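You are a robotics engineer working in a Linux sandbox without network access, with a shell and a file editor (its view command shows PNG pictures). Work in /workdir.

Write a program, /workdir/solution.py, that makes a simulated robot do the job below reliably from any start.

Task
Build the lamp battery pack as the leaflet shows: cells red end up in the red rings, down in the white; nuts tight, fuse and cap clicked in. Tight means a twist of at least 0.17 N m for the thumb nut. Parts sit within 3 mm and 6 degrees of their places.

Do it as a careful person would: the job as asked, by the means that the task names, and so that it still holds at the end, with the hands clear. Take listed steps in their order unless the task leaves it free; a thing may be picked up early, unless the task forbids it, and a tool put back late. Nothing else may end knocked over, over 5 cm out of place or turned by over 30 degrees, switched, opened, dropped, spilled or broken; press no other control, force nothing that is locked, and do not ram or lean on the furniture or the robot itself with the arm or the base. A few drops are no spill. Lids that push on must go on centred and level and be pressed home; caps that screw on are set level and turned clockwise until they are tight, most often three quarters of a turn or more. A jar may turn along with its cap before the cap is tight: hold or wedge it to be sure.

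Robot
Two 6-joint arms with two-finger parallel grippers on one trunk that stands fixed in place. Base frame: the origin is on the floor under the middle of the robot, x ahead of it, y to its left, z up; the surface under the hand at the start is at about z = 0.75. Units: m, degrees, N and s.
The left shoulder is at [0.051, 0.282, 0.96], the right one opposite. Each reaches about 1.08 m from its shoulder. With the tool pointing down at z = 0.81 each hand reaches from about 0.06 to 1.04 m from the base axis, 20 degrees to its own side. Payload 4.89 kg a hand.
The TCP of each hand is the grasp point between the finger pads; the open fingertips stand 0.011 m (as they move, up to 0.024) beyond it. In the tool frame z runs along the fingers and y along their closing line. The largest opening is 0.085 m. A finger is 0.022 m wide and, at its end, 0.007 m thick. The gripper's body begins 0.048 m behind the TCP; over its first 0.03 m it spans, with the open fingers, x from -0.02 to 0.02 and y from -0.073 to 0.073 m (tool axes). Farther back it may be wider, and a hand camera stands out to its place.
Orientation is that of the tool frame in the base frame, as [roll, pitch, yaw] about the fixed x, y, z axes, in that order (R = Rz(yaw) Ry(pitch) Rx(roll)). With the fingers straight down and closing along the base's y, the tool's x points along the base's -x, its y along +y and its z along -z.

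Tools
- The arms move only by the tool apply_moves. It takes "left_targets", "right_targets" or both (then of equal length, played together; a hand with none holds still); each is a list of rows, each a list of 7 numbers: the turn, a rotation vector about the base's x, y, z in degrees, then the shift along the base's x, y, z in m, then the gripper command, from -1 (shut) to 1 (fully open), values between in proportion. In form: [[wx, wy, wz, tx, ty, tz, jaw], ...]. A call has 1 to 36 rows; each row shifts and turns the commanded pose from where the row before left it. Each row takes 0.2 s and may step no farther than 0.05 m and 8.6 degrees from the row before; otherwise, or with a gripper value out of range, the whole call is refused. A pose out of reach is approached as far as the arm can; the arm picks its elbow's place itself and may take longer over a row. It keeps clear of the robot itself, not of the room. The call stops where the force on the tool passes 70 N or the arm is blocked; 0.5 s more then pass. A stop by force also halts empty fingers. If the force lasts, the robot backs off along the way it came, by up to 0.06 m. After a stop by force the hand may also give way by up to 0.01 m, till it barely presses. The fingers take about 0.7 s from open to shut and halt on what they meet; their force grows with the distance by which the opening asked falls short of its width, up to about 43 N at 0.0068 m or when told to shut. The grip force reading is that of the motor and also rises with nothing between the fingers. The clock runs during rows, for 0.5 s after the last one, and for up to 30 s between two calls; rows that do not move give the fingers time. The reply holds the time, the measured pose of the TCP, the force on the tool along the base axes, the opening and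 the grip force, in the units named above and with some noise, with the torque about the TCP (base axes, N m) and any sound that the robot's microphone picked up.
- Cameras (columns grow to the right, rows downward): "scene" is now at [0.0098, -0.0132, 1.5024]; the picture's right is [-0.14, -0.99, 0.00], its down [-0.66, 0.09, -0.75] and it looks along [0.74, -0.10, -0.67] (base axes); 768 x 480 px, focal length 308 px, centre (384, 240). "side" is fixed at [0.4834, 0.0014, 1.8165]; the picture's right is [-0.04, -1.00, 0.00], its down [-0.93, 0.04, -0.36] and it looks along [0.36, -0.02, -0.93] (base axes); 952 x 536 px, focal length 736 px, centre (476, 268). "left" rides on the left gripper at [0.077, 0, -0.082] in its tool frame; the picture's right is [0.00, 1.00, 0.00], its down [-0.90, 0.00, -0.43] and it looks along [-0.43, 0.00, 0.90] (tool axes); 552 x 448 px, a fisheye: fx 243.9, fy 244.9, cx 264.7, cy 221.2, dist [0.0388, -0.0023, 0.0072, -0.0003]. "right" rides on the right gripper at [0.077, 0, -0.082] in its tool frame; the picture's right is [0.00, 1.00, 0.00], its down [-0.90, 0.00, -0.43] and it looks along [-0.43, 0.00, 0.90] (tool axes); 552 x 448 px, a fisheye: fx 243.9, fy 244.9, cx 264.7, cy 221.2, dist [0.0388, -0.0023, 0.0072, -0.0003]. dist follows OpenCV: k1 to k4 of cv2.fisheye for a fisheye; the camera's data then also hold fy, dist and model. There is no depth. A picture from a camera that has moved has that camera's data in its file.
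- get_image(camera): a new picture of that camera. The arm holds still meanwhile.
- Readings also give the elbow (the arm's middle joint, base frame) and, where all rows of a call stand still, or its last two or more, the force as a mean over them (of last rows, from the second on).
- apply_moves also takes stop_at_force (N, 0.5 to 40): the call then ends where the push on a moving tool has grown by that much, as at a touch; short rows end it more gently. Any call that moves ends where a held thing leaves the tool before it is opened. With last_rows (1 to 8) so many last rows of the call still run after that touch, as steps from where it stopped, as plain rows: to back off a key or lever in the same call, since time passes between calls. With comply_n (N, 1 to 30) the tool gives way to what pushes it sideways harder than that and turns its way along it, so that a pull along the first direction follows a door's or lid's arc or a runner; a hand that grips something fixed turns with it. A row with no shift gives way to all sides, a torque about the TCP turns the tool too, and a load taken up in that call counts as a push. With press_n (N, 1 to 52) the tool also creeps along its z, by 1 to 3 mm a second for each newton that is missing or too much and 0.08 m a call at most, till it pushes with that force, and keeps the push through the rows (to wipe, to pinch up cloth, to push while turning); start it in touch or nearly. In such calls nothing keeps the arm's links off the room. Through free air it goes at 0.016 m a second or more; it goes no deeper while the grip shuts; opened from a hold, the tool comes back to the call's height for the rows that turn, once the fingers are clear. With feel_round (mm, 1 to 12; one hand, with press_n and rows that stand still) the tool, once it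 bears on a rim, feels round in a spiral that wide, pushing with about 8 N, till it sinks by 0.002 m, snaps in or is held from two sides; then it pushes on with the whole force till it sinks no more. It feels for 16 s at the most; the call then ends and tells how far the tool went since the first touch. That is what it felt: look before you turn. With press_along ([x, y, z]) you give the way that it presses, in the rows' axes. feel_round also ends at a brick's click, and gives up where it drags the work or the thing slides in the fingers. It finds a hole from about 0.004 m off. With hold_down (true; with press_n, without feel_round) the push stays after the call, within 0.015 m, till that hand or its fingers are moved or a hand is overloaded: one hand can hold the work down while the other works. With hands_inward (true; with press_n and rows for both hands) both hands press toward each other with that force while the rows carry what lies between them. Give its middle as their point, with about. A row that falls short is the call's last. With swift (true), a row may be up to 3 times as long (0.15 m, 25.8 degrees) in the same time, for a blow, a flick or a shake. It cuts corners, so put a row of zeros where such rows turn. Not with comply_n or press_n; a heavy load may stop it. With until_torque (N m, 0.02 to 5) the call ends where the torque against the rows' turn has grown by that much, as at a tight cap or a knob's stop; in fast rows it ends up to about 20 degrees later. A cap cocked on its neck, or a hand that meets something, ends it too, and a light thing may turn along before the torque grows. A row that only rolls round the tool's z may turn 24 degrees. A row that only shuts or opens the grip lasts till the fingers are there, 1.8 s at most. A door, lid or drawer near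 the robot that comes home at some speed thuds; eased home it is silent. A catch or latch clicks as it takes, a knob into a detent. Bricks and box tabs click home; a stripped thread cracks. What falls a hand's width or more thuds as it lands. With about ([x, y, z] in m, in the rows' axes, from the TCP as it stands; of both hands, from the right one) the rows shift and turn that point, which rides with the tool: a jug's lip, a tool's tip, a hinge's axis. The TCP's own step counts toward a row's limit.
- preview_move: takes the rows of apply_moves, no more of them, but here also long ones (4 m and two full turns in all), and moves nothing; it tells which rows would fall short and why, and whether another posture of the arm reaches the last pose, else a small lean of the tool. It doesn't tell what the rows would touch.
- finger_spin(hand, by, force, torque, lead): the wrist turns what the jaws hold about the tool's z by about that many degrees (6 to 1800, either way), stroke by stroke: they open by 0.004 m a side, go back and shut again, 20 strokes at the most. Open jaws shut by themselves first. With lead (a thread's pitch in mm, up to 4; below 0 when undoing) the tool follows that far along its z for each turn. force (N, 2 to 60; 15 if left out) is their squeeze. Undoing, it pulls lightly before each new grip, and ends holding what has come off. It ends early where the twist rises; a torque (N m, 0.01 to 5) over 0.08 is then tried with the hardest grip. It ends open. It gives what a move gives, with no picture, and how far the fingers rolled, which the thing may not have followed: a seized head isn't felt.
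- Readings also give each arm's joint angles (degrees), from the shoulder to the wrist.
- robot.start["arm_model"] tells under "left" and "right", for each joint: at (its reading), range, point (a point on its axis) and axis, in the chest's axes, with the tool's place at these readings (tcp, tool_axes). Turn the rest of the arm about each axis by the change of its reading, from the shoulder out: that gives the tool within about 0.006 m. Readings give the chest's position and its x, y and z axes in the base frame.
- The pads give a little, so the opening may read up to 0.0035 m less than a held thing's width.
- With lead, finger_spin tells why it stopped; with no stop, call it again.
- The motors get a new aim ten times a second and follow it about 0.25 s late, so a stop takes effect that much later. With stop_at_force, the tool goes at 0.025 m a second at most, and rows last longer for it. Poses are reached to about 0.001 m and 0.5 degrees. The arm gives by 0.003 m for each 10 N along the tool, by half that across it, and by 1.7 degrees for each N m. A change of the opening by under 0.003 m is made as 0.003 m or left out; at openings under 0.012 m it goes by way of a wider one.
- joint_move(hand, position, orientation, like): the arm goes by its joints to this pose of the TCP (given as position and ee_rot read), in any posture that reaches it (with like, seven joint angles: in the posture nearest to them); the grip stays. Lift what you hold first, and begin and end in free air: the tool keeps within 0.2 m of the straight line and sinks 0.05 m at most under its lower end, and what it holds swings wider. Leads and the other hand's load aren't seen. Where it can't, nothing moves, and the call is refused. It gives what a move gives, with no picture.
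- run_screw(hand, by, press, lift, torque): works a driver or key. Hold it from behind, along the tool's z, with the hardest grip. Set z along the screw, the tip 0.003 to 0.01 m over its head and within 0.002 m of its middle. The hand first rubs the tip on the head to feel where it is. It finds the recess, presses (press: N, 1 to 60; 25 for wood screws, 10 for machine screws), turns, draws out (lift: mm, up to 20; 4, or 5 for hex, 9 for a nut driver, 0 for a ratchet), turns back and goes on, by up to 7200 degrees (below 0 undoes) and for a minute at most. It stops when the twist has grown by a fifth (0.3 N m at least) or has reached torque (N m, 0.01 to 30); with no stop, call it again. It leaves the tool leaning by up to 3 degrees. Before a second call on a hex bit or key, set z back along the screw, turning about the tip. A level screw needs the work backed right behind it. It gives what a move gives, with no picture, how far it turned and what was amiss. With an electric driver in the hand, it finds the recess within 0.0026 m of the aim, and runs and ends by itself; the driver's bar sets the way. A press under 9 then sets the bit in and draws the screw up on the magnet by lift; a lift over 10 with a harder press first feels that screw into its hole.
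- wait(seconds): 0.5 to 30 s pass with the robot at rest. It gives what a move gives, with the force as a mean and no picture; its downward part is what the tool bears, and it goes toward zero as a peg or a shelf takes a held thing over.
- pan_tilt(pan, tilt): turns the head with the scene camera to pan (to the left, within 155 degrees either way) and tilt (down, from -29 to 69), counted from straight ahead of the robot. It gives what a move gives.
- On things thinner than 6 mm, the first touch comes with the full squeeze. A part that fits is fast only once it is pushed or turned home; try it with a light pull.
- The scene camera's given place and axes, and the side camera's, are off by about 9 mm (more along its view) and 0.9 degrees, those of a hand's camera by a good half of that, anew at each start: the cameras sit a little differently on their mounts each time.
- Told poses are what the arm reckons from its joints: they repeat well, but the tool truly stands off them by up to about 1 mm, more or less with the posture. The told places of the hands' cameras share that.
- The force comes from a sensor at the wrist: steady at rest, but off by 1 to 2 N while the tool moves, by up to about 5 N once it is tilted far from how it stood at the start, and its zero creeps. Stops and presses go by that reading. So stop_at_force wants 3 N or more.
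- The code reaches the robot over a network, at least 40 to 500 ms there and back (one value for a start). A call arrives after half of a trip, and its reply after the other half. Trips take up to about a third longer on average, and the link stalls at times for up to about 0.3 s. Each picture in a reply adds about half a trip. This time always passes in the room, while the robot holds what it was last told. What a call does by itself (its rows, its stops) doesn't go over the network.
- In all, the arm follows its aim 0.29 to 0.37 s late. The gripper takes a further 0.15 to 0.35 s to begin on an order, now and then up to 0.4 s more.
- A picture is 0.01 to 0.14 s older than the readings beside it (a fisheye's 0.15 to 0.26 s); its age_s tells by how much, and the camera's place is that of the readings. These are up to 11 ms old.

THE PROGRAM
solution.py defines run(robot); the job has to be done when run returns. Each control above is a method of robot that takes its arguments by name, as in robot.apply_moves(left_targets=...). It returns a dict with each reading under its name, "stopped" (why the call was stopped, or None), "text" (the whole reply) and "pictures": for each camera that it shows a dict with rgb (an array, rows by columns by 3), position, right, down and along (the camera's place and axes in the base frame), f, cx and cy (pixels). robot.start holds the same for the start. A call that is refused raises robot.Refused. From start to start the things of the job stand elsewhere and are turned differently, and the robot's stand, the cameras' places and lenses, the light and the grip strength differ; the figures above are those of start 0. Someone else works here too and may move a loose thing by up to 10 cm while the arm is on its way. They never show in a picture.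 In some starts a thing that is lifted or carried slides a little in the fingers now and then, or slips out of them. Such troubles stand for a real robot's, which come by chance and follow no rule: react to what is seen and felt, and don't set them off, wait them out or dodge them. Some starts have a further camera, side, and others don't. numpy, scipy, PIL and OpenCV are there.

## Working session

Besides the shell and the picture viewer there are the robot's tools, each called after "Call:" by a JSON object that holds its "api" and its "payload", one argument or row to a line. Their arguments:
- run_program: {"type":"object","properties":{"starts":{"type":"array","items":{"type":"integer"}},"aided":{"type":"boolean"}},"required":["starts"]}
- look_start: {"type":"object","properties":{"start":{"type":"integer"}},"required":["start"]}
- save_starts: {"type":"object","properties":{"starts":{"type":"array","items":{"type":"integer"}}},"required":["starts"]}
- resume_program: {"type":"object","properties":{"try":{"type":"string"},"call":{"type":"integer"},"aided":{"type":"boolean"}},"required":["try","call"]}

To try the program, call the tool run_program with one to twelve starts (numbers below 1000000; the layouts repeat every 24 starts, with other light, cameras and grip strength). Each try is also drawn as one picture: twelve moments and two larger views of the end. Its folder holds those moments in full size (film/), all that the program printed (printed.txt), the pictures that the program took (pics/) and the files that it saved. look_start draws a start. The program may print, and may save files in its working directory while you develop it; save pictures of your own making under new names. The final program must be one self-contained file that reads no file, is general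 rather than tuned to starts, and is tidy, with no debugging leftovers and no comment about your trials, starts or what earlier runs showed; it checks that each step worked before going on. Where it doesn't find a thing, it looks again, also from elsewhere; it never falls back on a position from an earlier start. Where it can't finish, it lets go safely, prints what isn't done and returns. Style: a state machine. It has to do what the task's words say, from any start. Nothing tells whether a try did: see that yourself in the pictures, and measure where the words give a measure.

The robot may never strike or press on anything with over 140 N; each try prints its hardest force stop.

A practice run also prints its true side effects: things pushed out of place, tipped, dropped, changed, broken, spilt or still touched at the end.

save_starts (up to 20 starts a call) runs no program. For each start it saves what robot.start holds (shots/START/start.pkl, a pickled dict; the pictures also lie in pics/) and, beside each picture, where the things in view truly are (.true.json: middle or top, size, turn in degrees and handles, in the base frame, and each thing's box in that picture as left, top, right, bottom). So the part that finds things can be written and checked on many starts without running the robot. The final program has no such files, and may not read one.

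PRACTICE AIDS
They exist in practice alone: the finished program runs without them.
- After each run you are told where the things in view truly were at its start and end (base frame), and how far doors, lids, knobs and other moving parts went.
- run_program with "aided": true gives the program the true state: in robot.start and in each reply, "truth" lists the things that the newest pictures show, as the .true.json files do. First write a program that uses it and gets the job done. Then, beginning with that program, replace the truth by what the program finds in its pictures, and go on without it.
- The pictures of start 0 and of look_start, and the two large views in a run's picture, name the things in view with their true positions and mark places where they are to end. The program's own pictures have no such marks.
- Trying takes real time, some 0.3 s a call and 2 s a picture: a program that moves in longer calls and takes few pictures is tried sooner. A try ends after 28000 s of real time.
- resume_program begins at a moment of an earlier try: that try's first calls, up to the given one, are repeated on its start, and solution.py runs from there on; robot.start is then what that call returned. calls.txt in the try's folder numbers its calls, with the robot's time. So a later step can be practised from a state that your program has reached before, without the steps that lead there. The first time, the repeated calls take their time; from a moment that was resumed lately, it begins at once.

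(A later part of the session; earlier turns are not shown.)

```bash
cd /workdir && ls && wc -l src/*.py dev/*.py && cat build.sh && cat src/10_geometry.py src/20_kit.py
```

```text
__pycache__
build.sh
dev
pics
runs
shots
solution.py
src
start0
truth.py
   198 src/10_geometry.py
   138 src/20_kit.py
    94 src/30_arm.py
   125 src/40_camera.py
   158 src/45_vision.py
   164 src/47_find.py
   194 src/50_hand.py
   184 src/60_plan.py
   412 src/70_job.py
    51 dev/calib0.py
    23 dev/cam0.py
    36 dev/col.py
    62 dev/core0.py
    10 dev/dims.py
    51 dev/dims2.py
    23 dev/e1.py
    15 dev/e2.py
    69 dev/e3.py
    26 dev/e4.py
    19 dev/fake.py
    16 dev/lay.py
  1667 dev/lib.py
    18 dev/meas.py
    10 dev/mont.py
    24 dev/off.py
    13 dev/t1.py
    15 dev/t_cal.py
    30 dev/t_find.py
    34 dev/t_plan.py
    70 dev/tail.py
     8 dev/v.py
  3957 total
#!/bin/bash
cd /workdir; cat src/*.py > dev/lib.py; cat src/*.py "$@" > solution.py; python3 -m py_compile solution.py && wc -l solution.py
"""Builds the lamp battery pack with two arms and their hand cameras.

The hand cameras are calibrated on the holder's rings and every loose part is found
in their pictures. A state machine then takes the parts in the leaflet's order: it
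plans a transfer (straight to the seat, or by way of a resting place where the part
is stood up or passed to the other hand), picks, checks the grip, places and verifies.
Lengths are in metres, angles in degrees, forces in newtons.
"""
import functools
import itertools
import math
from dataclasses import dataclass

import cv2
import numpy as np
from scipy import ndimage
from scipy.optimize import least_squares
from scipy.spatial.transform import Rotation

# --------------------------------------------------------------------------- geometry

MM = 0.001
EX, EY, EZ = np.eye(3)


def cross(a, b):
    return np.array([a[1] * b[2] - a[2] * b[1], a[2] * b[0] - a[0] * b[2], a[0] * b[1] - a[1] * b[0]])


def unit(v):
    v = np.asarray(v, float)
    return v / (np.linalg.norm(v, axis=-1, keepdims=True) + 1e-12)


def turn(axis, degrees):
    return cv2.Rodrigues(np.asarray(axis, float) * math.radians(degrees))[0]


def pose(position=(0, 0, 0), rotation=None):
    T = np.identity(4)
    T[:3, 3] = position
    if rotation is not None:
        T[:3, :3] = rotation
    return T


def inverse(T):
    return pose(-T[:3, :3].T @ T[:3, 3], T[:3, :3].T)


def transform(T, points):
    return np.asarray(points, float) @ T[:3, :3].T + T[:3, 3]


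def shifted(T, offset):
    return pose(T[:3, 3] + offset, T[:3, :3])


def angle_between(a, b):
    return math.degrees(math.acos(np.clip(unit(a) @ unit(b), -1, 1)))


def heading(v):
    return math.degrees(math.atan2(v[1], v[0]))


def level(degrees):
    """The level unit vector with this heading."""
    return turn(EZ, degrees) @ EX


def swing(a, b):
    """The shortest rotation that takes the unit vector a to the unit vector b; they must not be opposite."""
    skew = np.outer(b, a) - np.outer(a, b)
    return np.identity(3) + skew + skew @ skew / (1 + a @ b)


def rotation_vector(R):
    return np.degrees(Rotation.from_matrix(R).as_rotvec())


def mismatch(A, B):
    """The distance and the angle between two poses."""
    return np.linalg.norm(A[:3, 3] - B[:3, 3]), np.linalg.norm(rotation_vector(A[:3, :3] @ B[:3, :3].T))


@dataclass
class Solid:
    """A box or an upright cylinder in its own frame T, in one colour."""
    T: np.ndarray
    half: np.ndarray
    round: bool = False
    paint: str = ""

    def bounds(self):
        reach = np.abs(self.T[:3, :3]) @ self.half
        return np.array([self.T[:3, 3] - reach, self.T[:3, 3] + reach])

    def moved(self, T):
        return Solid(T @ self.T, self.half, self.round, self.paint)

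    def grown(self, by):
        return Solid(self.T, np.maximum(self.half + by, 1e-6), self.round, self.paint)

    def distance(self, points):
        """Signed distance of points from the surface."""
        x, y, z = np.abs(self.T[:3, :3].T @ (points - self.T[:3, 3]).T)
        gaps = [np.hypot(x, y) - self.half[0]] if self.round else [x - self.half[0], y - self.half[1]]
        gaps = np.array(gaps + [z - self.half[2]])
        return np.sqrt((np.maximum(gaps, 0) ** 2).sum(0)) + np.minimum(gaps.max(0), 0)

    def hit(self, origin, rays):
        """How far unit rays from one origin go before they enter; infinite for a miss."""
        o = (origin - self.T[:3, 3]) @ self.T[:3, :3]
        d = self.T[:3, :3].T @ rays.T + 1e-12
        middle, spread = -o[:, None] / d, self.half[:, None] / np.abs(d)
        if self.round:
            square = d[0] ** 2 + d[1] ** 2
            middle[:2] = -(o[:2] @ d[:2]) / square
            spread[:2] = np.sqrt(np.maximum(middle[0] ** 2 - (o[:2] @ o[:2] - self.half[0] ** 2) / square, 0))
        near, far = (middle - spread).max(0), (middle + spread).min(0)
        return np.where((near < far) & (near > 0), near, np.inf)

    def skin(self, spacing):
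        """Points spread over the surface."""
        ticks = [np.linspace(-h, h, int(math.ceil(2 * h / spacing)) + 1) for h in self.half]
        if self.round:
            count = max(8, int(2 * math.pi * self.half[0] / spacing))
            rim = [level(a) * self.half[0] for a in np.arange(count) * 360 / count]
            points = np.array([p + z * EZ for z in ticks[2] for p in rim])
        else:
            points = np.array(list(itertools.product(*ticks)))
            points = points[(np.abs(points) >= self.half - 1e-9).any(1)]
        return transform(self.T, points)

    def outline(self, eye, spacing):
        """Points on the edges, and on a cylinder's limbs as seen from the eye, with their directions."""
        ticks = [np.arange(-n, n + 1) * h / (n + 0.7) for h, n in zip(self.half, (self.half // spacing).astype(int))]
        ends = (self.half[2], -self.half[2]) if self.half[2] > 0.1 * MM else (self.half[2],)
        lines = []
        if self.round:
            angles = np.linspace(0, 2 * math.pi, max(12, int(2 * math.pi * self.half[0] / spacing)), endpoint=False)
            out = np.stack([np.cos(angles), np.sin(angles), 0 * angles], 1)
            lines += [(out * self.half[0] + z * EZ, np.cross(EZ, out)) for z in ends]
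            seen_from = transform(inverse(self.T), eye)
            aside = math.degrees(math.acos(min(1, self.half[0] / (math.hypot(*seen_from[:2]) + 1e-9))))
            corners = [level(heading(seen_from) + a) * self.half[0] for a in (aside, -aside)]
        else:
            corners = [self.half * (a, b, 0) for a in (1, -1) for b in (1, -1)]
            for z, sign, (k, along) in itertools.product(ends, (1, -1), ((0, EX), (1, EY))):
                lines.append((np.outer(ticks[k], along) + sign * self.half * (EX + EY - along) + z * EZ, along))
        if len(ends) == 2:
            lines += [(np.outer(ticks[2], EZ) + corner, EZ) for corner in corners]
        points = np.concatenate([p for p, _ in lines])
        tangents = np.concatenate([np.broadcast_to(t, p.shape) for p, t in lines])
        return transform(self.T, points), tangents @ self.T[:3, :3].T


def box(x, y, z, paint=""):
    """A box from its three spans in millimetres; a single number is a centred size."""
    spans = np.array([(-s / 2, s / 2) if np.isscalar(s) else sorted(s) for s in (x, y, z)]) * MM
    return Solid(pose(spans.mean(1)), (spans[:, 1] - spans[:, 0]) / 2, False, paint)


def rod(diameter, z, paint="", at=(0, 0)):
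    """An upright cylinder, in millimetres."""
    solid = box(diameter, diameter, z, paint).moved(pose((at[0] * MM, at[1] * MM, 0)))
    solid.round = True
    return solid


def clearance(points, solids, least=0.05):
    """The least distance from any of the points to any of the solids, up to a limit."""
    bounds = np.array([solid.bounds for solid in solids])
    gaps = np.maximum(bounds[:, 0] - points.max(0), points.min(0) - bounds[:, 1]).max(1)
    for k in np.argsort(gaps):
        if gaps[k] >= max(least, 0):
            break
        least = min(least, solids[k].distance(points).min())
    return least


def cast(solids, origin, rays):
    """For each unit ray the distance to the first solid it meets, and that solid's index (-1 for none)."""
    shape, rays = rays.shape[:-1], rays.reshape(-1, 3)
    depth, index = np.full(len(rays), np.inf), np.full(len(rays), -1)
    ways = np.array([solid.T[:3, 3] for solid in solids]) - origin
    passing = (ways ** 2).sum(1) - np.array([solid.half @ solid.half for solid in solids])
    close = ways @ rays.T > np.where(passing > 0, np.sqrt(np.abs(passing)), -np.inf)[:, None]
    for k in np.flatnonzero(close.any(1)):
        near = np.flatnonzero(close[k])
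        hit = solids[k].hit(origin, rays[near])
        first = hit < depth[near]
        depth[near[first]], index[near[first]] = hit[first], k
    return depth.reshape(shape), index.reshape(shape)


# --------------------------------------------------------------------------- the kit
# The jig's frame lies in the middle of the holder's top face: x across the holder,
# y along it towards the circuit board's slot, z up. Shapes are given in millimetres.

TABLE_HEIGHT = 0.75
TABLE_LEVEL, BOARD_LEVEL = -38 * MM, -26 * MM
RINGS = [(x, y, "red" if y in (36, -12) else "white") for x in (21, -21) for y in (36, 12, -12, -36)]
STUDS = (60, -60)

FIXTURES = [
    box((-430, 400), 1220, (-80, -38)),                         # table
    box(330, 820, (-38, -26)),                                  # board
    box((440, 600), 3000, (-700, 1500)),                        # wall
    box(104, 116, (-26, -18)), box(52, 212, (-26, -18)),        # holder's rails
    box((-2, 92), (168, 352), (-26, -8)),                       # cell tray
    box((-121, -59), (192, 208), (-26, -10)),                   # circuit board's stand
    box((-104.5, -75.5), (281.5, 298.5), (-26, -12)),           # fuse's stand
    box((-103.5, -76.5), (346.5, 373.5), (-26, -10)),           # cap's stand
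    box((-115, -65), (-280, -160), (-26, -16)),                 # contact plate's stand
    *(rod(5, (-26, -16), at=(x, -325)) for x in (-70, -120))]   # nut pegs

UPRIGHT, INVERTED, LYING, SIDEWAYS = np.eye(3), turn(EX, 180), turn(EX, 90), turn(EY, 90)
HALF_TURNS, ALL_TURNS = ([turn(EZ, yaw) for yaw in range(0, 360, step)] for step in (180, 15))


@dataclass(eq=False)
class Kind:
    """A sort of part. It is known by its first solid; z is up as it is fitted."""
    name: str
    solids: list
    count: int = 1
    symmetry: list = ()     # the rotations that leave it as it is
    handle: Solid = None    # where it is pinched, if not by its first solid
    yaws: tuple = (0,)      # the tool's yaws in its frame at which it is pinched
    rests: tuple = ()       # the attitudes in which it may be put down
    topples: bool = True

    def __post_init__(self):
        self.main = self.solids[0]
        self.handle = self.handle or self.main
        self.radius = max(np.linalg.norm(np.abs(s.T[:3, 3]) + s.half) for s in self.solids)
        self.spacing = np.clip(self.radius / 15, 1.5 * MM, 4 * MM)
        self.skin = np.concatenate([s.skin(max(6 * MM, self.radius / 10)) for s in self.solids])


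HOLDER = Kind("holder", [
    box(76.4, 184, (-14, 0)), box(82, 190, (-26, -14)),
    *(rod(24.2, (0, 0.02), paint, (x, y)) for x, y, paint in RINGS),
    *(rod(19.2, (0, 0.04), "black", (x, y)) for x, y, _ in RINGS),
    box(49, (78.8, 81.2), (0, 0.04), "black"), box(15, (-81.6, -78.4), (0, 0.04), "black"),
    *(rod(6, (0, 79), at=(0, y)) for y in STUDS)])
LEAFLET = Kind("leaflet", [
    box((0, 0.2), 420, (5, 302), "white").moved(pose(rotation=turn(EY, 30))),
    box((0.2, 20), 420, (5, 302)).moved(pose(rotation=turn(EY, 30)))])
CELL = Kind("cell", [
    rod(18, (-32, 20.2), "teal"), rod(18, (20.2, 31.2), "red"),
    rod(7.4, (31.2, 32.5), "steel"), rod(14.6, (-32.5, -32), "steel")],
    count=8, symmetry=ALL_TURNS, handle=rod(18, (-32, 31)), rests=(UPRIGHT, INVERTED, LYING))
CIRCUIT = Kind("circuit board", [box(48, 1.6, 56, "green")], symmetry=HALF_TURNS)
FUSE = Kind("fuse", [
    box(19, 6, 15, "gold"), *(box(x, 2.4, (-15.5, -7.5), "steel") for x in ((2, 7), (-7, -2)))],
    symmetry=HALF_TURNS, yaws=(90,), rests=(LYING,))
PLATE = Kind("contact plate", [
    box(14, 28, (0, 12), "knob"), box(66, 138, (-3, 0), "white"), *(rod(7.4, (0, 0.02), "black", (0, y)) for y in STUDS)],
    symmetry=HALF_TURNS, yaws=(90,), rests=(UPRIGHT,), topples=False)
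COVER = Kind("cover", [
    box(82, 190, 80, "orange"), rod(25, (40, 56), "black"), *(rod(7, (40, 40.02), "black", (0, y)) for y in STUDS)],
    symmetry=HALF_TURNS, handle=rod(25, (40, 56)), yaws=range(0, 180, 15), rests=(UPRIGHT,), topples=False)
NUT = Kind("thumb nut", [rod(23.5, 12.4, "gold"), rod(20, 13, "gold"), rod(6.4, 13.04, "black")],
           count=2, symmetry=ALL_TURNS + [R @ INVERTED for R in ALL_TURNS], rests=(UPRIGHT,))
CAP = Kind("socket cap", [rod(22, (-3.6, 2.8), "red"), rod(19, 8, "red"), rod(11, (-14, -4), "red")],
           symmetry=ALL_TURNS, rests=(INVERTED, turn(EX, 60)))
KINDS = (COVER, PLATE, CELL, CIRCUIT, CAP, FUSE, NUT)


@dataclass(eq=False)
class Part:
    kind: Kind
    T: np.ndarray

    @property
    def position(self):
        return self.T[:3, 3]

    @property
    def axis(self):
        return self.T[:3, 2]

    def solids(self):
        return [s.moved(self.T) for s in self.kind.solids]

    def skin(self):
        return transform(self.T, self.kind.skin)

    def equivalents(self):
        """All the poses that put the part where it is."""
        T = self.T
        if self.kind.main.round:
            across = unit(cross(EZ, self.axis) if abs(self.axis[2]) < 0.99 else cross(self.axis, EX))
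            T = pose(self.position, np.stack([cross(across, self.axis), across, self.axis], 1))
        return [T @ pose(rotation=R) for R in self.kind.symmetry]

    def levelled(self):
        """The nearest pose in which the part stands or lies flat."""
        R = self.T[:3, :3]
        ups = [EZ, -EZ] + ([unit(R[2] * (1, 1, 0))] if self.kind.main.round else [EX, -EX, EY, -EY])
        return pose(self.position, swing(R @ max(ups, key=lambda up: R[2] @ up), EZ) @ R)

    @property
    def lean(self):
        return mismatch(self.T, self.levelled())[1]


class Seat:
    """A part's place on the holder, given in millimetres."""

    def __init__(self, kind, place, lead, rim, rise, short=0, attitude=UPRIGHT):
        self.kind, self.part = kind, None
        self.home = pose(np.array(place) * MM, attitude)
        self.lead = lead * MM       # how far above home the part meets its hole
        self.rim = rim * MM         # the level of the surface round that hole
        self.rise = rise * MM       # how far above home the part is clear of its neighbours
        self.short = short * MM     # how far above home it is let go, to be pressed or screwed down


def leaflet_steps():
    """The seats, step by step as the leaflet has them."""
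    cells = [[Seat(CELL, (x, y, 12.5), 20, 0, 70, attitude=attitude) for x, y, paint in RINGS if paint == colour]
             for colour, attitude in (("red", UPRIGHT), ("white", INVERTED))]
    return [*cells,
            [Seat(CIRCUIT, (0, 80, 16), 12, 0, 30)],
            [Seat(FUSE, (0, -80, 7.5), 8, 0, 25, short=2)],
            [Seat(PLATE, (0, 0, 48), 34, 45, 50)],
            [Seat(COVER, (0, 0, 26), 16, 0, 105)],
            [Seat(NUT, (0, y, 72.5), 13, 66, 30, short=6) for y in STUDS],
            [Seat(CAP, (0, 0, 86), 10, 82, 25, short=2)]]
```

```bash
cd /workdir && cat src/00*.py src/30_arm.py src/40_camera.py src/45_vision.py
```

```text
# --------------------------------------------------------------------------- the arms

SIDES = {"left": 1, "right": -1}
SHOULDER = np.array([0.06, 0.42, 0.0])   # left arm's base in the chest's frame
UPPER_ARM, FOREARM, WRIST_ASIDE, WRIST_AHEAD, TOOL_LENGTH = 0.425, 0.392, 0.134, 0.1, 0.242
JOINT_LOW = np.array([-165, -90, 12, -60, 25, -171])
JOINT_HIGH = np.array([165, 108, 158, 265, 155, 171])
FULL_OPENING = 0.085
PAD_HALF_WIDTH = 0.011
FINGERS_DOWN = np.diag([-1.0, 1.0, -1.0])
CAMERA_IN_TOOL = np.array([0.077, 0.0, -0.082])


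def tool_rotation(yaw, tilt=0.0):
    """Fingers down, tilted about their closing line towards the heading yaw."""
    return turn(EZ, yaw) @ turn(EY, -tilt) @ FINGERS_DOWN


def fingertip_reach(opening):
    """How far the fingertips stand beyond the TCP."""
    return math.sqrt(0.0575 ** 2 - (opening / 2 - 0.0057) ** 2) - 0.0333


@functools.lru_cache(None)
def gripper_solids(opening_mm):
    """The fingers, and the body behind them, in the tool's frame."""
    half, tip = opening_mm / 2, fingertip_reach(opening_mm * MM) / MM
    fingers, body = [], [box(40, 76, (-110, -48)), box((-55, -20), 34, (-125, -78)), rod(82, (-200, -108))]
    for s in (1, -1):
        fingers += [box(22, (s * half, s * (half + 7)), (tip - 38, tip)),
                    box(15, (s * (half + 7), s * (half + 13)), (tip - 42, tip - 7))]
        body.append(box(28, (s * half, s * (half + 35)), (tip - 58, tip - 41)))
        for width, a, b in ((28, (half + 27, tip - 53), (57, -80)), (39, (half + 7, tip - 58), (13, -88))):
            start, end = np.array([0, s * a[0], a[1]]), np.array([0, s * b[0], b[1]])
            link = box(width, 17, (0, np.linalg.norm(end - start)))
            body.append(link.moved(pose(start * MM, swing(EZ, unit(end - start)))))
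    return fingers, body


@functools.lru_cache(None)
def gripper_points(opening_mm):
    fingers, body = gripper_solids(opening_mm)
    camera = box((40, 102), 36, (-135, -76))
    return (np.concatenate([s.skin(5.5 * MM) for s in fingers]),
            np.concatenate([s.skin(14 * MM) for s in body + [camera]]))


class Kinematics:
    """Closed-form kinematics of one arm, elbow up; the right arm mirrors the left."""

    def __init__(self, side, chest):
        self.mirror = np.array([1.0, SIDES[side], 1.0])
        self.base = np.asarray(chest) * self.mirror + SHOULDER

    def joints(self, T):
        """Joint angles for a tool pose; None where the links don't reach."""
        x, z = T[:3, 0] * self.mirror, T[:3, 2] * self.mirror
        wrist = T[:3, 3] * self.mirror - TOOL_LENGTH * z - self.base
        bearing = math.atan2(wrist[1], wrist[0]) + math.asin(min(1, WRIST_ASIDE / math.hypot(*wrist[:2])))
        ahead = np.array([math.cos(bearing), math.sin(bearing), 0])
        aside = np.array([-ahead[1], ahead[0], 0])
        axis = unit(cross(z, aside))
        end = wrist - WRIST_AHEAD * axis
        r, h = end @ ahead, end[2]
        bend = (r * r + h * h - UPPER_ARM ** 2 - FOREARM ** 2) / (2 * UPPER_ARM * FOREARM)
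        if abs(bend) > 1:
            return None
        q3 = math.acos(bend)
        q2 = math.atan2(r, h) - math.atan2(FOREARM * math.sin(q3), UPPER_ARM + FOREARM * bend)
        q4 = q2 + q3 - math.atan2(-axis[2], axis @ ahead)
        return np.degrees([-bearing, q2, q3, q4, math.acos(-z @ aside),
                           math.atan2(cross(axis, x) @ z, -axis @ x)])

    def solve(self, T):
        """Joint angles well within their ranges, or None."""
        q = self.joints(T)
        return q if q is not None and (q > JOINT_LOW).all() and (q < JOINT_HIGH).all() else None

    def forward(self, q):
        """The tool's pose, and points along the middle of the forearm and the wrist."""
        ahead, aside = level(-q[0]), level(90 - q[0])
        elbow = self.base + UPPER_ARM * (turn(aside, q[1]) @ EZ)
        end = elbow + FOREARM * (turn(aside, q[1] + q[2]) @ EZ)
        axis = turn(aside, q[1] + q[2] - q[3]) @ ahead
        knuckle = end - WRIST_ASIDE * aside
        wrist = knuckle + WRIST_AHEAD * axis
        z = turn(axis, q[4]) @ -aside
        x = turn(-z, q[5]) @ -axis
        spine = np.array([(elbow + end) / 2, end, end + 0.03 * aside, (end + knuckle) / 2, knuckle,
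                          knuckle - 0.02 * axis, (knuckle + wrist) / 2, wrist, wrist - 0.02 * z]) * self.mirror
        x, z, tcp = x * self.mirror, z * self.mirror, (wrist + TOOL_LENGTH * z) * self.mirror
        return pose(tcp, np.stack([x, cross(z, x), z], 1)), spine


# --------------------------------------------------------------------------- pictures


class Lens:
    """A hand camera's fisheye."""

    def __init__(self, picture):
        self.focal = float(picture["f"]), float(picture["fy"])
        self.centre = float(picture["cx"]), float(picture["cy"])
        self.size = np.array(picture["rgb"].shape[1::-1])
        self.dist = [float(k) for k in picture["dist"]]
        self.angles = np.linspace(0, 1.5, 300)
        self.radii = self.radius(self.angles)

    def radius(self, angle):
        (k1, k2, k3, k4), square = self.dist, angle * angle
        return angle * (1 + square * (k1 + square * (k2 + square * (k3 + square * k4))))

    def project(self, v):
        x, y, z = v[..., 0], v[..., 1], v[..., 2]
        off = np.sqrt(x * x + y * y) + 1e-12
        scale = self.radius(np.minimum(np.arctan2(off, z), 1.5)) / off
        return np.stack([x * scale * self.focal[0] + self.centre[0], y * scale * self.focal[1] + self.centre[1]], -1)

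    def rays(self, pixels):
        flat = (pixels - self.centre) / self.focal
        radius = np.hypot(flat[..., :1], flat[..., 1:]) + 1e-12
        angle = np.interp(radius, self.radii, self.angles)
        return np.concatenate([flat / radius * np.sin(angle), np.cos(angle)], -1)


def sample(image, pixels):
    """The image's values at these pixels, interpolated."""
    flat = pixels.reshape(-1, 2).astype(np.float32)
    grid = np.resize(flat, (len(flat) // 1000 + 1, 1000, 2))
    values = cv2.remap(image, grid, None, cv2.INTER_LINEAR)
    return values.reshape(-1, *image.shape[2:])[:len(flat)].reshape(*pixels.shape[:-1], *image.shape[2:])


def ramp(value, zero, one):
    return np.clip((value - zero) / (one - zero), 0, 1)


def filled_in(image, width):
    """The image with its dark gaps up to this width filled."""
    return cv2.morphologyEx(image, cv2.MORPH_CLOSE, np.ones((width, width), np.uint8))


HUES = {"red": (-25, 12), "orange": (13, 32), "gold": (30, 68), "green": (72, 145), "teal": (157, 190)}
HOLDER_GREY = np.array([0.96, 1.0, 1.035])


class View:
    """A picture from a hand camera, and the hand's state when it was taken."""

    def __init__(self, hand, picture):
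        self.hand, self.lens, self.rgb = hand, Lens(picture), picture["rgb"]
        axes = np.stack([picture[name] for name in ("right", "down", "along")], 1)
        self.told = pose(picture["position"], Rotation.from_matrix(axes).as_matrix())
        self.tool, self.opening = hand.told, hand.opening
        self.settle()

    def settle(self):
        """Takes over the hand's present calibration."""
        self.T = inverse(self.hand.jig) @ self.told @ self.hand.mount
        self.eye, self.back, self.tints = self.T[:3, 3], inverse(self.T), {}

    @property
    def light(self):
        """The picture in linear light, in which blur doesn't shift an edge."""
        return cv2.LUT(self.rgb, np.linspace(0, 1, 256, dtype=np.float32) ** 2.2)

    def project(self, points):
        back = self.back.astype(points.dtype)
        return self.lens.project(points @ back[:3, :3].T + back[:3, 3])

    def rays(self, pixels):
        return self.lens.rays(pixels) @ self.T[:3, :3].T

    def frames(self, pixels, border=4):
        """Which pixels lie in the picture's lit circle."""
        x, y, lens = pixels[..., 0], pixels[..., 1], self.lens
        return (np.minimum(x, y) > border) & (x < lens.size[0] - 1 - border) & (y < lens.size[1] - 1 - border) \
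            & ((x - lens.centre[0]) ** 2 + (y - lens.centre[1]) ** 2 < (1.06 * lens.focal[0] - border) ** 2)

    def gripper(self, grown):
        fingers, body = gripper_solids(round(self.opening / MM))
        tool = inverse(self.hand.jig) @ self.tool
        return [s.moved(tool).grown(grown) for s in fingers] + [s.moved(tool).grown(3 * grown) for s in body]

    def sees(self, points, solids=()):
        """Which points are in the picture, hidden neither by the gripper nor by these solids."""
        depth, _ = cast([*solids, *self.gripper(2 * MM)], self.eye, unit(points - self.eye))
        return self.frames(self.project(points)) & (depth > np.linalg.norm(points - self.eye, axis=-1) - MM)

    def tint(self, paint):
        """How well each pixel suits a paint, from 0 to 255."""
        if paint not in self.tints:
            colour = cv2.GaussianBlur((self.rgb / self.hand.grey).astype(np.float32), (0, 0), 0.6)
            hue, saturation, value = cv2.split(cv2.cvtColor(colour, cv2.COLOR_RGB2HSV))
            brightest = min(1.9, 250 / self.hand.grey[1])
            if paint in HUES:
                hue = (hue + 60) % 360 - 60
                hue *= 1 - 0.28 * (hue < 70) * ramp(np.float32(self.rgb[..., 0]), 240, 254)   # clipping yellows a red
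                low, high = HUES[paint]
                hued = ramp(hue, low - 3, low + 3) * ramp(hue, high + 3, high - 3)
                tint = hued * ramp(saturation, 0.33, 0.53) * ramp(saturation * value, 0.06, 0.14)
                if paint == "gold":   # a lamp's glare whitens all of a face but its rim
                    rim = hued * ramp(colour[..., 1] - colour[..., 2], 0.17 * brightest, 0.3 * brightest)
                    tint = np.maximum(tint, filled_in(rim, 55) * ramp(colour[..., 1], 0.72 * brightest, 0.85 * brightest))
            elif paint == "black":
                tint = ramp(value, 0.8, 0.35) * ramp(saturation * value, 0.2, 0.1)
            elif paint == "knob":
                tint = ramp(value, 1.1, 0.6) * ramp(filled_in(self.tint("white"), 55) / 255, 0.1, 0.4)
            elif paint == "white":
                tint = ramp(value * (1 - saturation), 0.55 * brightest, brightest)
            else:
                tint = ramp(saturation, 0.2, 0.08) * ramp(value, 0.4, 0.7)
            self.tints[paint] = np.uint8(255 * tint)
        return self.tints[paint]

    def suits(self, paint, pixels):
        return sample(self.tint(paint), pixels) / 255


# --------------------------------------------------------------------------- measuring parts


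class Trace:
    """Points on a part's outline, and where one picture shows that outline."""

    def __init__(self, part, view, others, reach):
        self.view = view
        eye = transform(inverse(part.T), view.eye)
        points, tangents = map(np.concatenate, zip(*(s.outline(eye, part.kind.spacing) for s in part.kind.solids)))
        pixels = view.project(transform(part.T, points))
        normals = unit(view.project(transform(part.T, points + 1e-4 * tangents)) - pixels)[:, ::-1] * (1, -1)

        # An outline point counts where it is in plain sight and has different paints on its two sides.
        own = part.solids()
        solids = own + list(others) + view.gripper(1.2 * MM)
        depth, index = cast(solids, view.eye, view.rays(pixels + normals * np.array([-0.5, 0, 0.5])[:, None, None]))
        distance = np.linalg.norm(points - eye, axis=1)
        paints = np.array([s.paint for s in solids] + [""])[index]
        mine = (index >= 0) & (index < len(own))
        keep = view.frames(pixels, reach + 4) & (depth[1] > distance - 0.5 * MM) & (paints[0] != paints[2]) \
            & (mine[0] | mine[2]) & (mine | (depth > distance - 1.5 * MM)).all(0)
        points, pixels, normals, paints, mine = points[keep], pixels[keep], normals[keep], paints[:, keep], mine[:, keep]

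        # The change of paint along the normal gives the edge roughly; the change of colour there gives it finely.
        steps = np.arange(-reach - 1, reach + 1.01, 0.5)
        line = pixels[:, None] + normals[:, None] * steps[:, None]
        lead = np.zeros(line.shape[:2])
        for paint in set(paints.ravel()) - {""}:
            lead += ((paints[0] == paint) * 1.0 - (paints[2] == paint))[:, None] * view.suits(paint, line)
        fall = lead[:, :-4] - lead[:, 4:]
        best = np.argmax(fall * np.exp(-0.5 * (steps[2:-2] / (1.5 * reach)) ** 2), 1)
        offset, steps = steps[2:-2][best], np.arange(-2.5, 2.51, 0.5)
        greyless = 0.8 * np.isin(paints, list(HUES)).any(0)[:, None]
        picture = view.light
        for _ in range(2):
            light = sample(picture, pixels[:, None] + normals[:, None] * (offset[:, None] + steps)[..., None])
            contrast = light[:, -3:].mean(1) - light[:, :3].mean(1)
            lighter = contrast.mean(1)
            contrast -= greyless * lighter[:, None]
            change = np.einsum("nsc,nc->ns", light[:, 2:] - light[:, :-2], unit(contrast)).clip(0) ** 2 + 1e-12
            offset = offset + change @ steps[1:-1] / change.sum(1)
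        found = (fall[np.arange(len(best)), best] > 0.18) & (np.abs(offset) < reach + 1)

        self.expected = len(points)
        self.points, self.normals = points[found], normals[found]
        self.seen = (pixels + normals * offset[:, None])[found]
        self.darkward = -(lighter / (light.mean((1, 2)) + 0.01)).clip(-1, 1)[found]

    def misses(self, T, bloom=0.0):
        """How many pixels the outline of a part at pose T lies off the one seen."""
        return ((self.view.project(transform(T, self.points)) - self.seen) * self.normals).sum(1) + bloom * self.darkward


def adjust(place, doubt, part, views, others, reaches):
    """Lays a part's outline on the pictures by changing the numbers that place() takes, each within its doubt.

    Returns the share of the outline that is then met.
    """
    x = np.zeros(len(doubt) + 1)
    for reach in reaches:
        traces = [Trace(part, view, others, reach) for view in views]
        slack = 0.4 + 0.15 * reach

        def residuals(x):
            place(x[:-1] * doubt)
            scaled = [(t.misses(part.T, x[-1]) / slack, 0.3 + len(t.points) / 100) for t in traces]
            return np.concatenate([np.sign(r) * np.sqrt(np.log1p(r * r) / share) for r, share in scaled] + [x])

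        x = least_squares(residuals, x, diff_step=1e-3, max_nfev=8, method="trf").x
        place(x[:-1] * doubt)
    met = sum((np.abs(t.misses(part.T, x[-1])) < 1).sum() for t in traces)
    return met / max(10, sum(t.expected for t in traces))


def nudged(T, change, axes=UPRIGHT):
    """A pose shifted (first three numbers) and turned (last three) about its own origin."""
    return pose(T[:3, 3] + axes @ change[:3], turn(axes @ change[3:], 1) @ T[:3, :3])


def fit(part, views, others, shift, lean, reaches=(5, 3, 2), axes=UPRIGHT):
    """Refines a part's pose, which is in doubt by shift (mm) and lean (degrees) along and about the axes."""
    start = part.T

    def place(change):
        part.T = nudged(start, change, axes)
        if part.kind.main.round:
            part.T = pose(part.position, swing(start[:3, 2], part.axis) @ start[:3, :3])

    return adjust(place, np.r_[np.ones(3) * shift * MM, np.ones(3) * lean], part, views, others, reaches)


# --------------------------------------------------------------------------- the holder and the cameras

RING_CENTRES = np.array([(x, y, 0) for x, y, _ in RINGS]) * MM
RING_MATCH = 0.36


def spot_rings(view, span, yaws):
    """The best match of the holder's rings near the jig's origin: its score and the rings' middles."""
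    xs, ys = (np.arange(-s, s, MM) for s in span)
    plane = np.stack(np.meshgrid(xs, ys, [0.0], indexing="ij"), -1)[:, :, 0]
    picture = sample(view.rgb, view.project(plane)).astype(np.float32)
    maps = {"red": np.maximum(picture[..., 0] - picture[..., 1], 0), "white": picture.min(2)}
    patch = np.stack(np.meshgrid(np.arange(-42, 43), np.arange(-58, 59), indexing="ij"), -1) * MM
    best = (-2, None)
    for yaw, scale in itertools.product(yaws, (0.94, 0.97, 1, 1.03, 1.06)):
        centres = RING_CENTRES @ turn(EZ, yaw).T * scale
        score = 0
        for paint, image in maps.items():
            rings = centres[[p == paint for _, _, p in RINGS], :2]
            radius = np.linalg.norm(patch[:, :, None] - rings, axis=-1).min(-1) / scale
            score += cv2.matchTemplate(image, np.float32(ramp(np.abs(radius - 10.8 * MM), 2 * MM, MM)), cv2.TM_CCOEFF_NORMED) / 2
        i, j = np.unravel_index(score.argmax(), score.shape)
        if score[i, j] > best[0]:
            best = (score[i, j], centres + plane[i + 42, j + 58])
    return best


def find_holder(view):
    """Sets the hand's jig frame roughly, from one picture."""
    score, centres = spot_rings(view, (0.25, 0.4), range(-20, 21, 5))
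    if score > RING_MATCH:
        yaw = heading(centres[:4].mean(0) - centres[4:].mean(0))
        view.hand.jig = view.hand.jig @ pose(centres.mean(0), turn(EZ, yaw))
        view.settle()
    return score > RING_MATCH


def calibrate(hand, views):
    """Finds the camera's mount, the jig's frame and the holder's grey from pictures of the empty holder."""
    def setter():
        mount, jig = hand.mount, hand.jig

        def place(change):
            hand.mount = mount @ nudged(pose(), change[:6])
            hand.jig = jig @ nudged(pose(), np.r_[change[6:9], 0, 0, change[9]])
            for view in views:
                view.settle()
        return place

    matches = [(view, *spot_rings(view, (0.08, 0.09), (-4, 0, 4))) for view in views]
    pixels = [(view, view.project(centres)) for view, score, centres in matches if score > RING_MATCH]
    if len(pixels) < 4:
        return False
    doubt, place = np.array([0.01] * 3 + [1] * 3 + [0.02, 0.02, 0.05 * MM, 5]), setter()

    def residuals(x):
        place(x * doubt)
        return np.concatenate([(view.project(RING_CENTRES) - seen).ravel() for view, seen in pixels] + [x])

    x = least_squares(residuals, np.zeros(10), loss="soft_l1").x
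    bare = np.array(list(itertools.product((-30, -15, 15, 30), (-70, -55, 55, 70), (0,)))) * MM
    hand.grey = np.median(np.concatenate([sample(v.rgb, v.project(bare))[v.sees(bare)] for v in views]), 0) / HOLDER_GREY
    place(x * doubt)
    return adjust(setter(), doubt, Part(HOLDER, pose()), views, FIXTURES, (3, 2, 1.5)) > 0.6

cat: 'src/00*.py': No such file or directory
```

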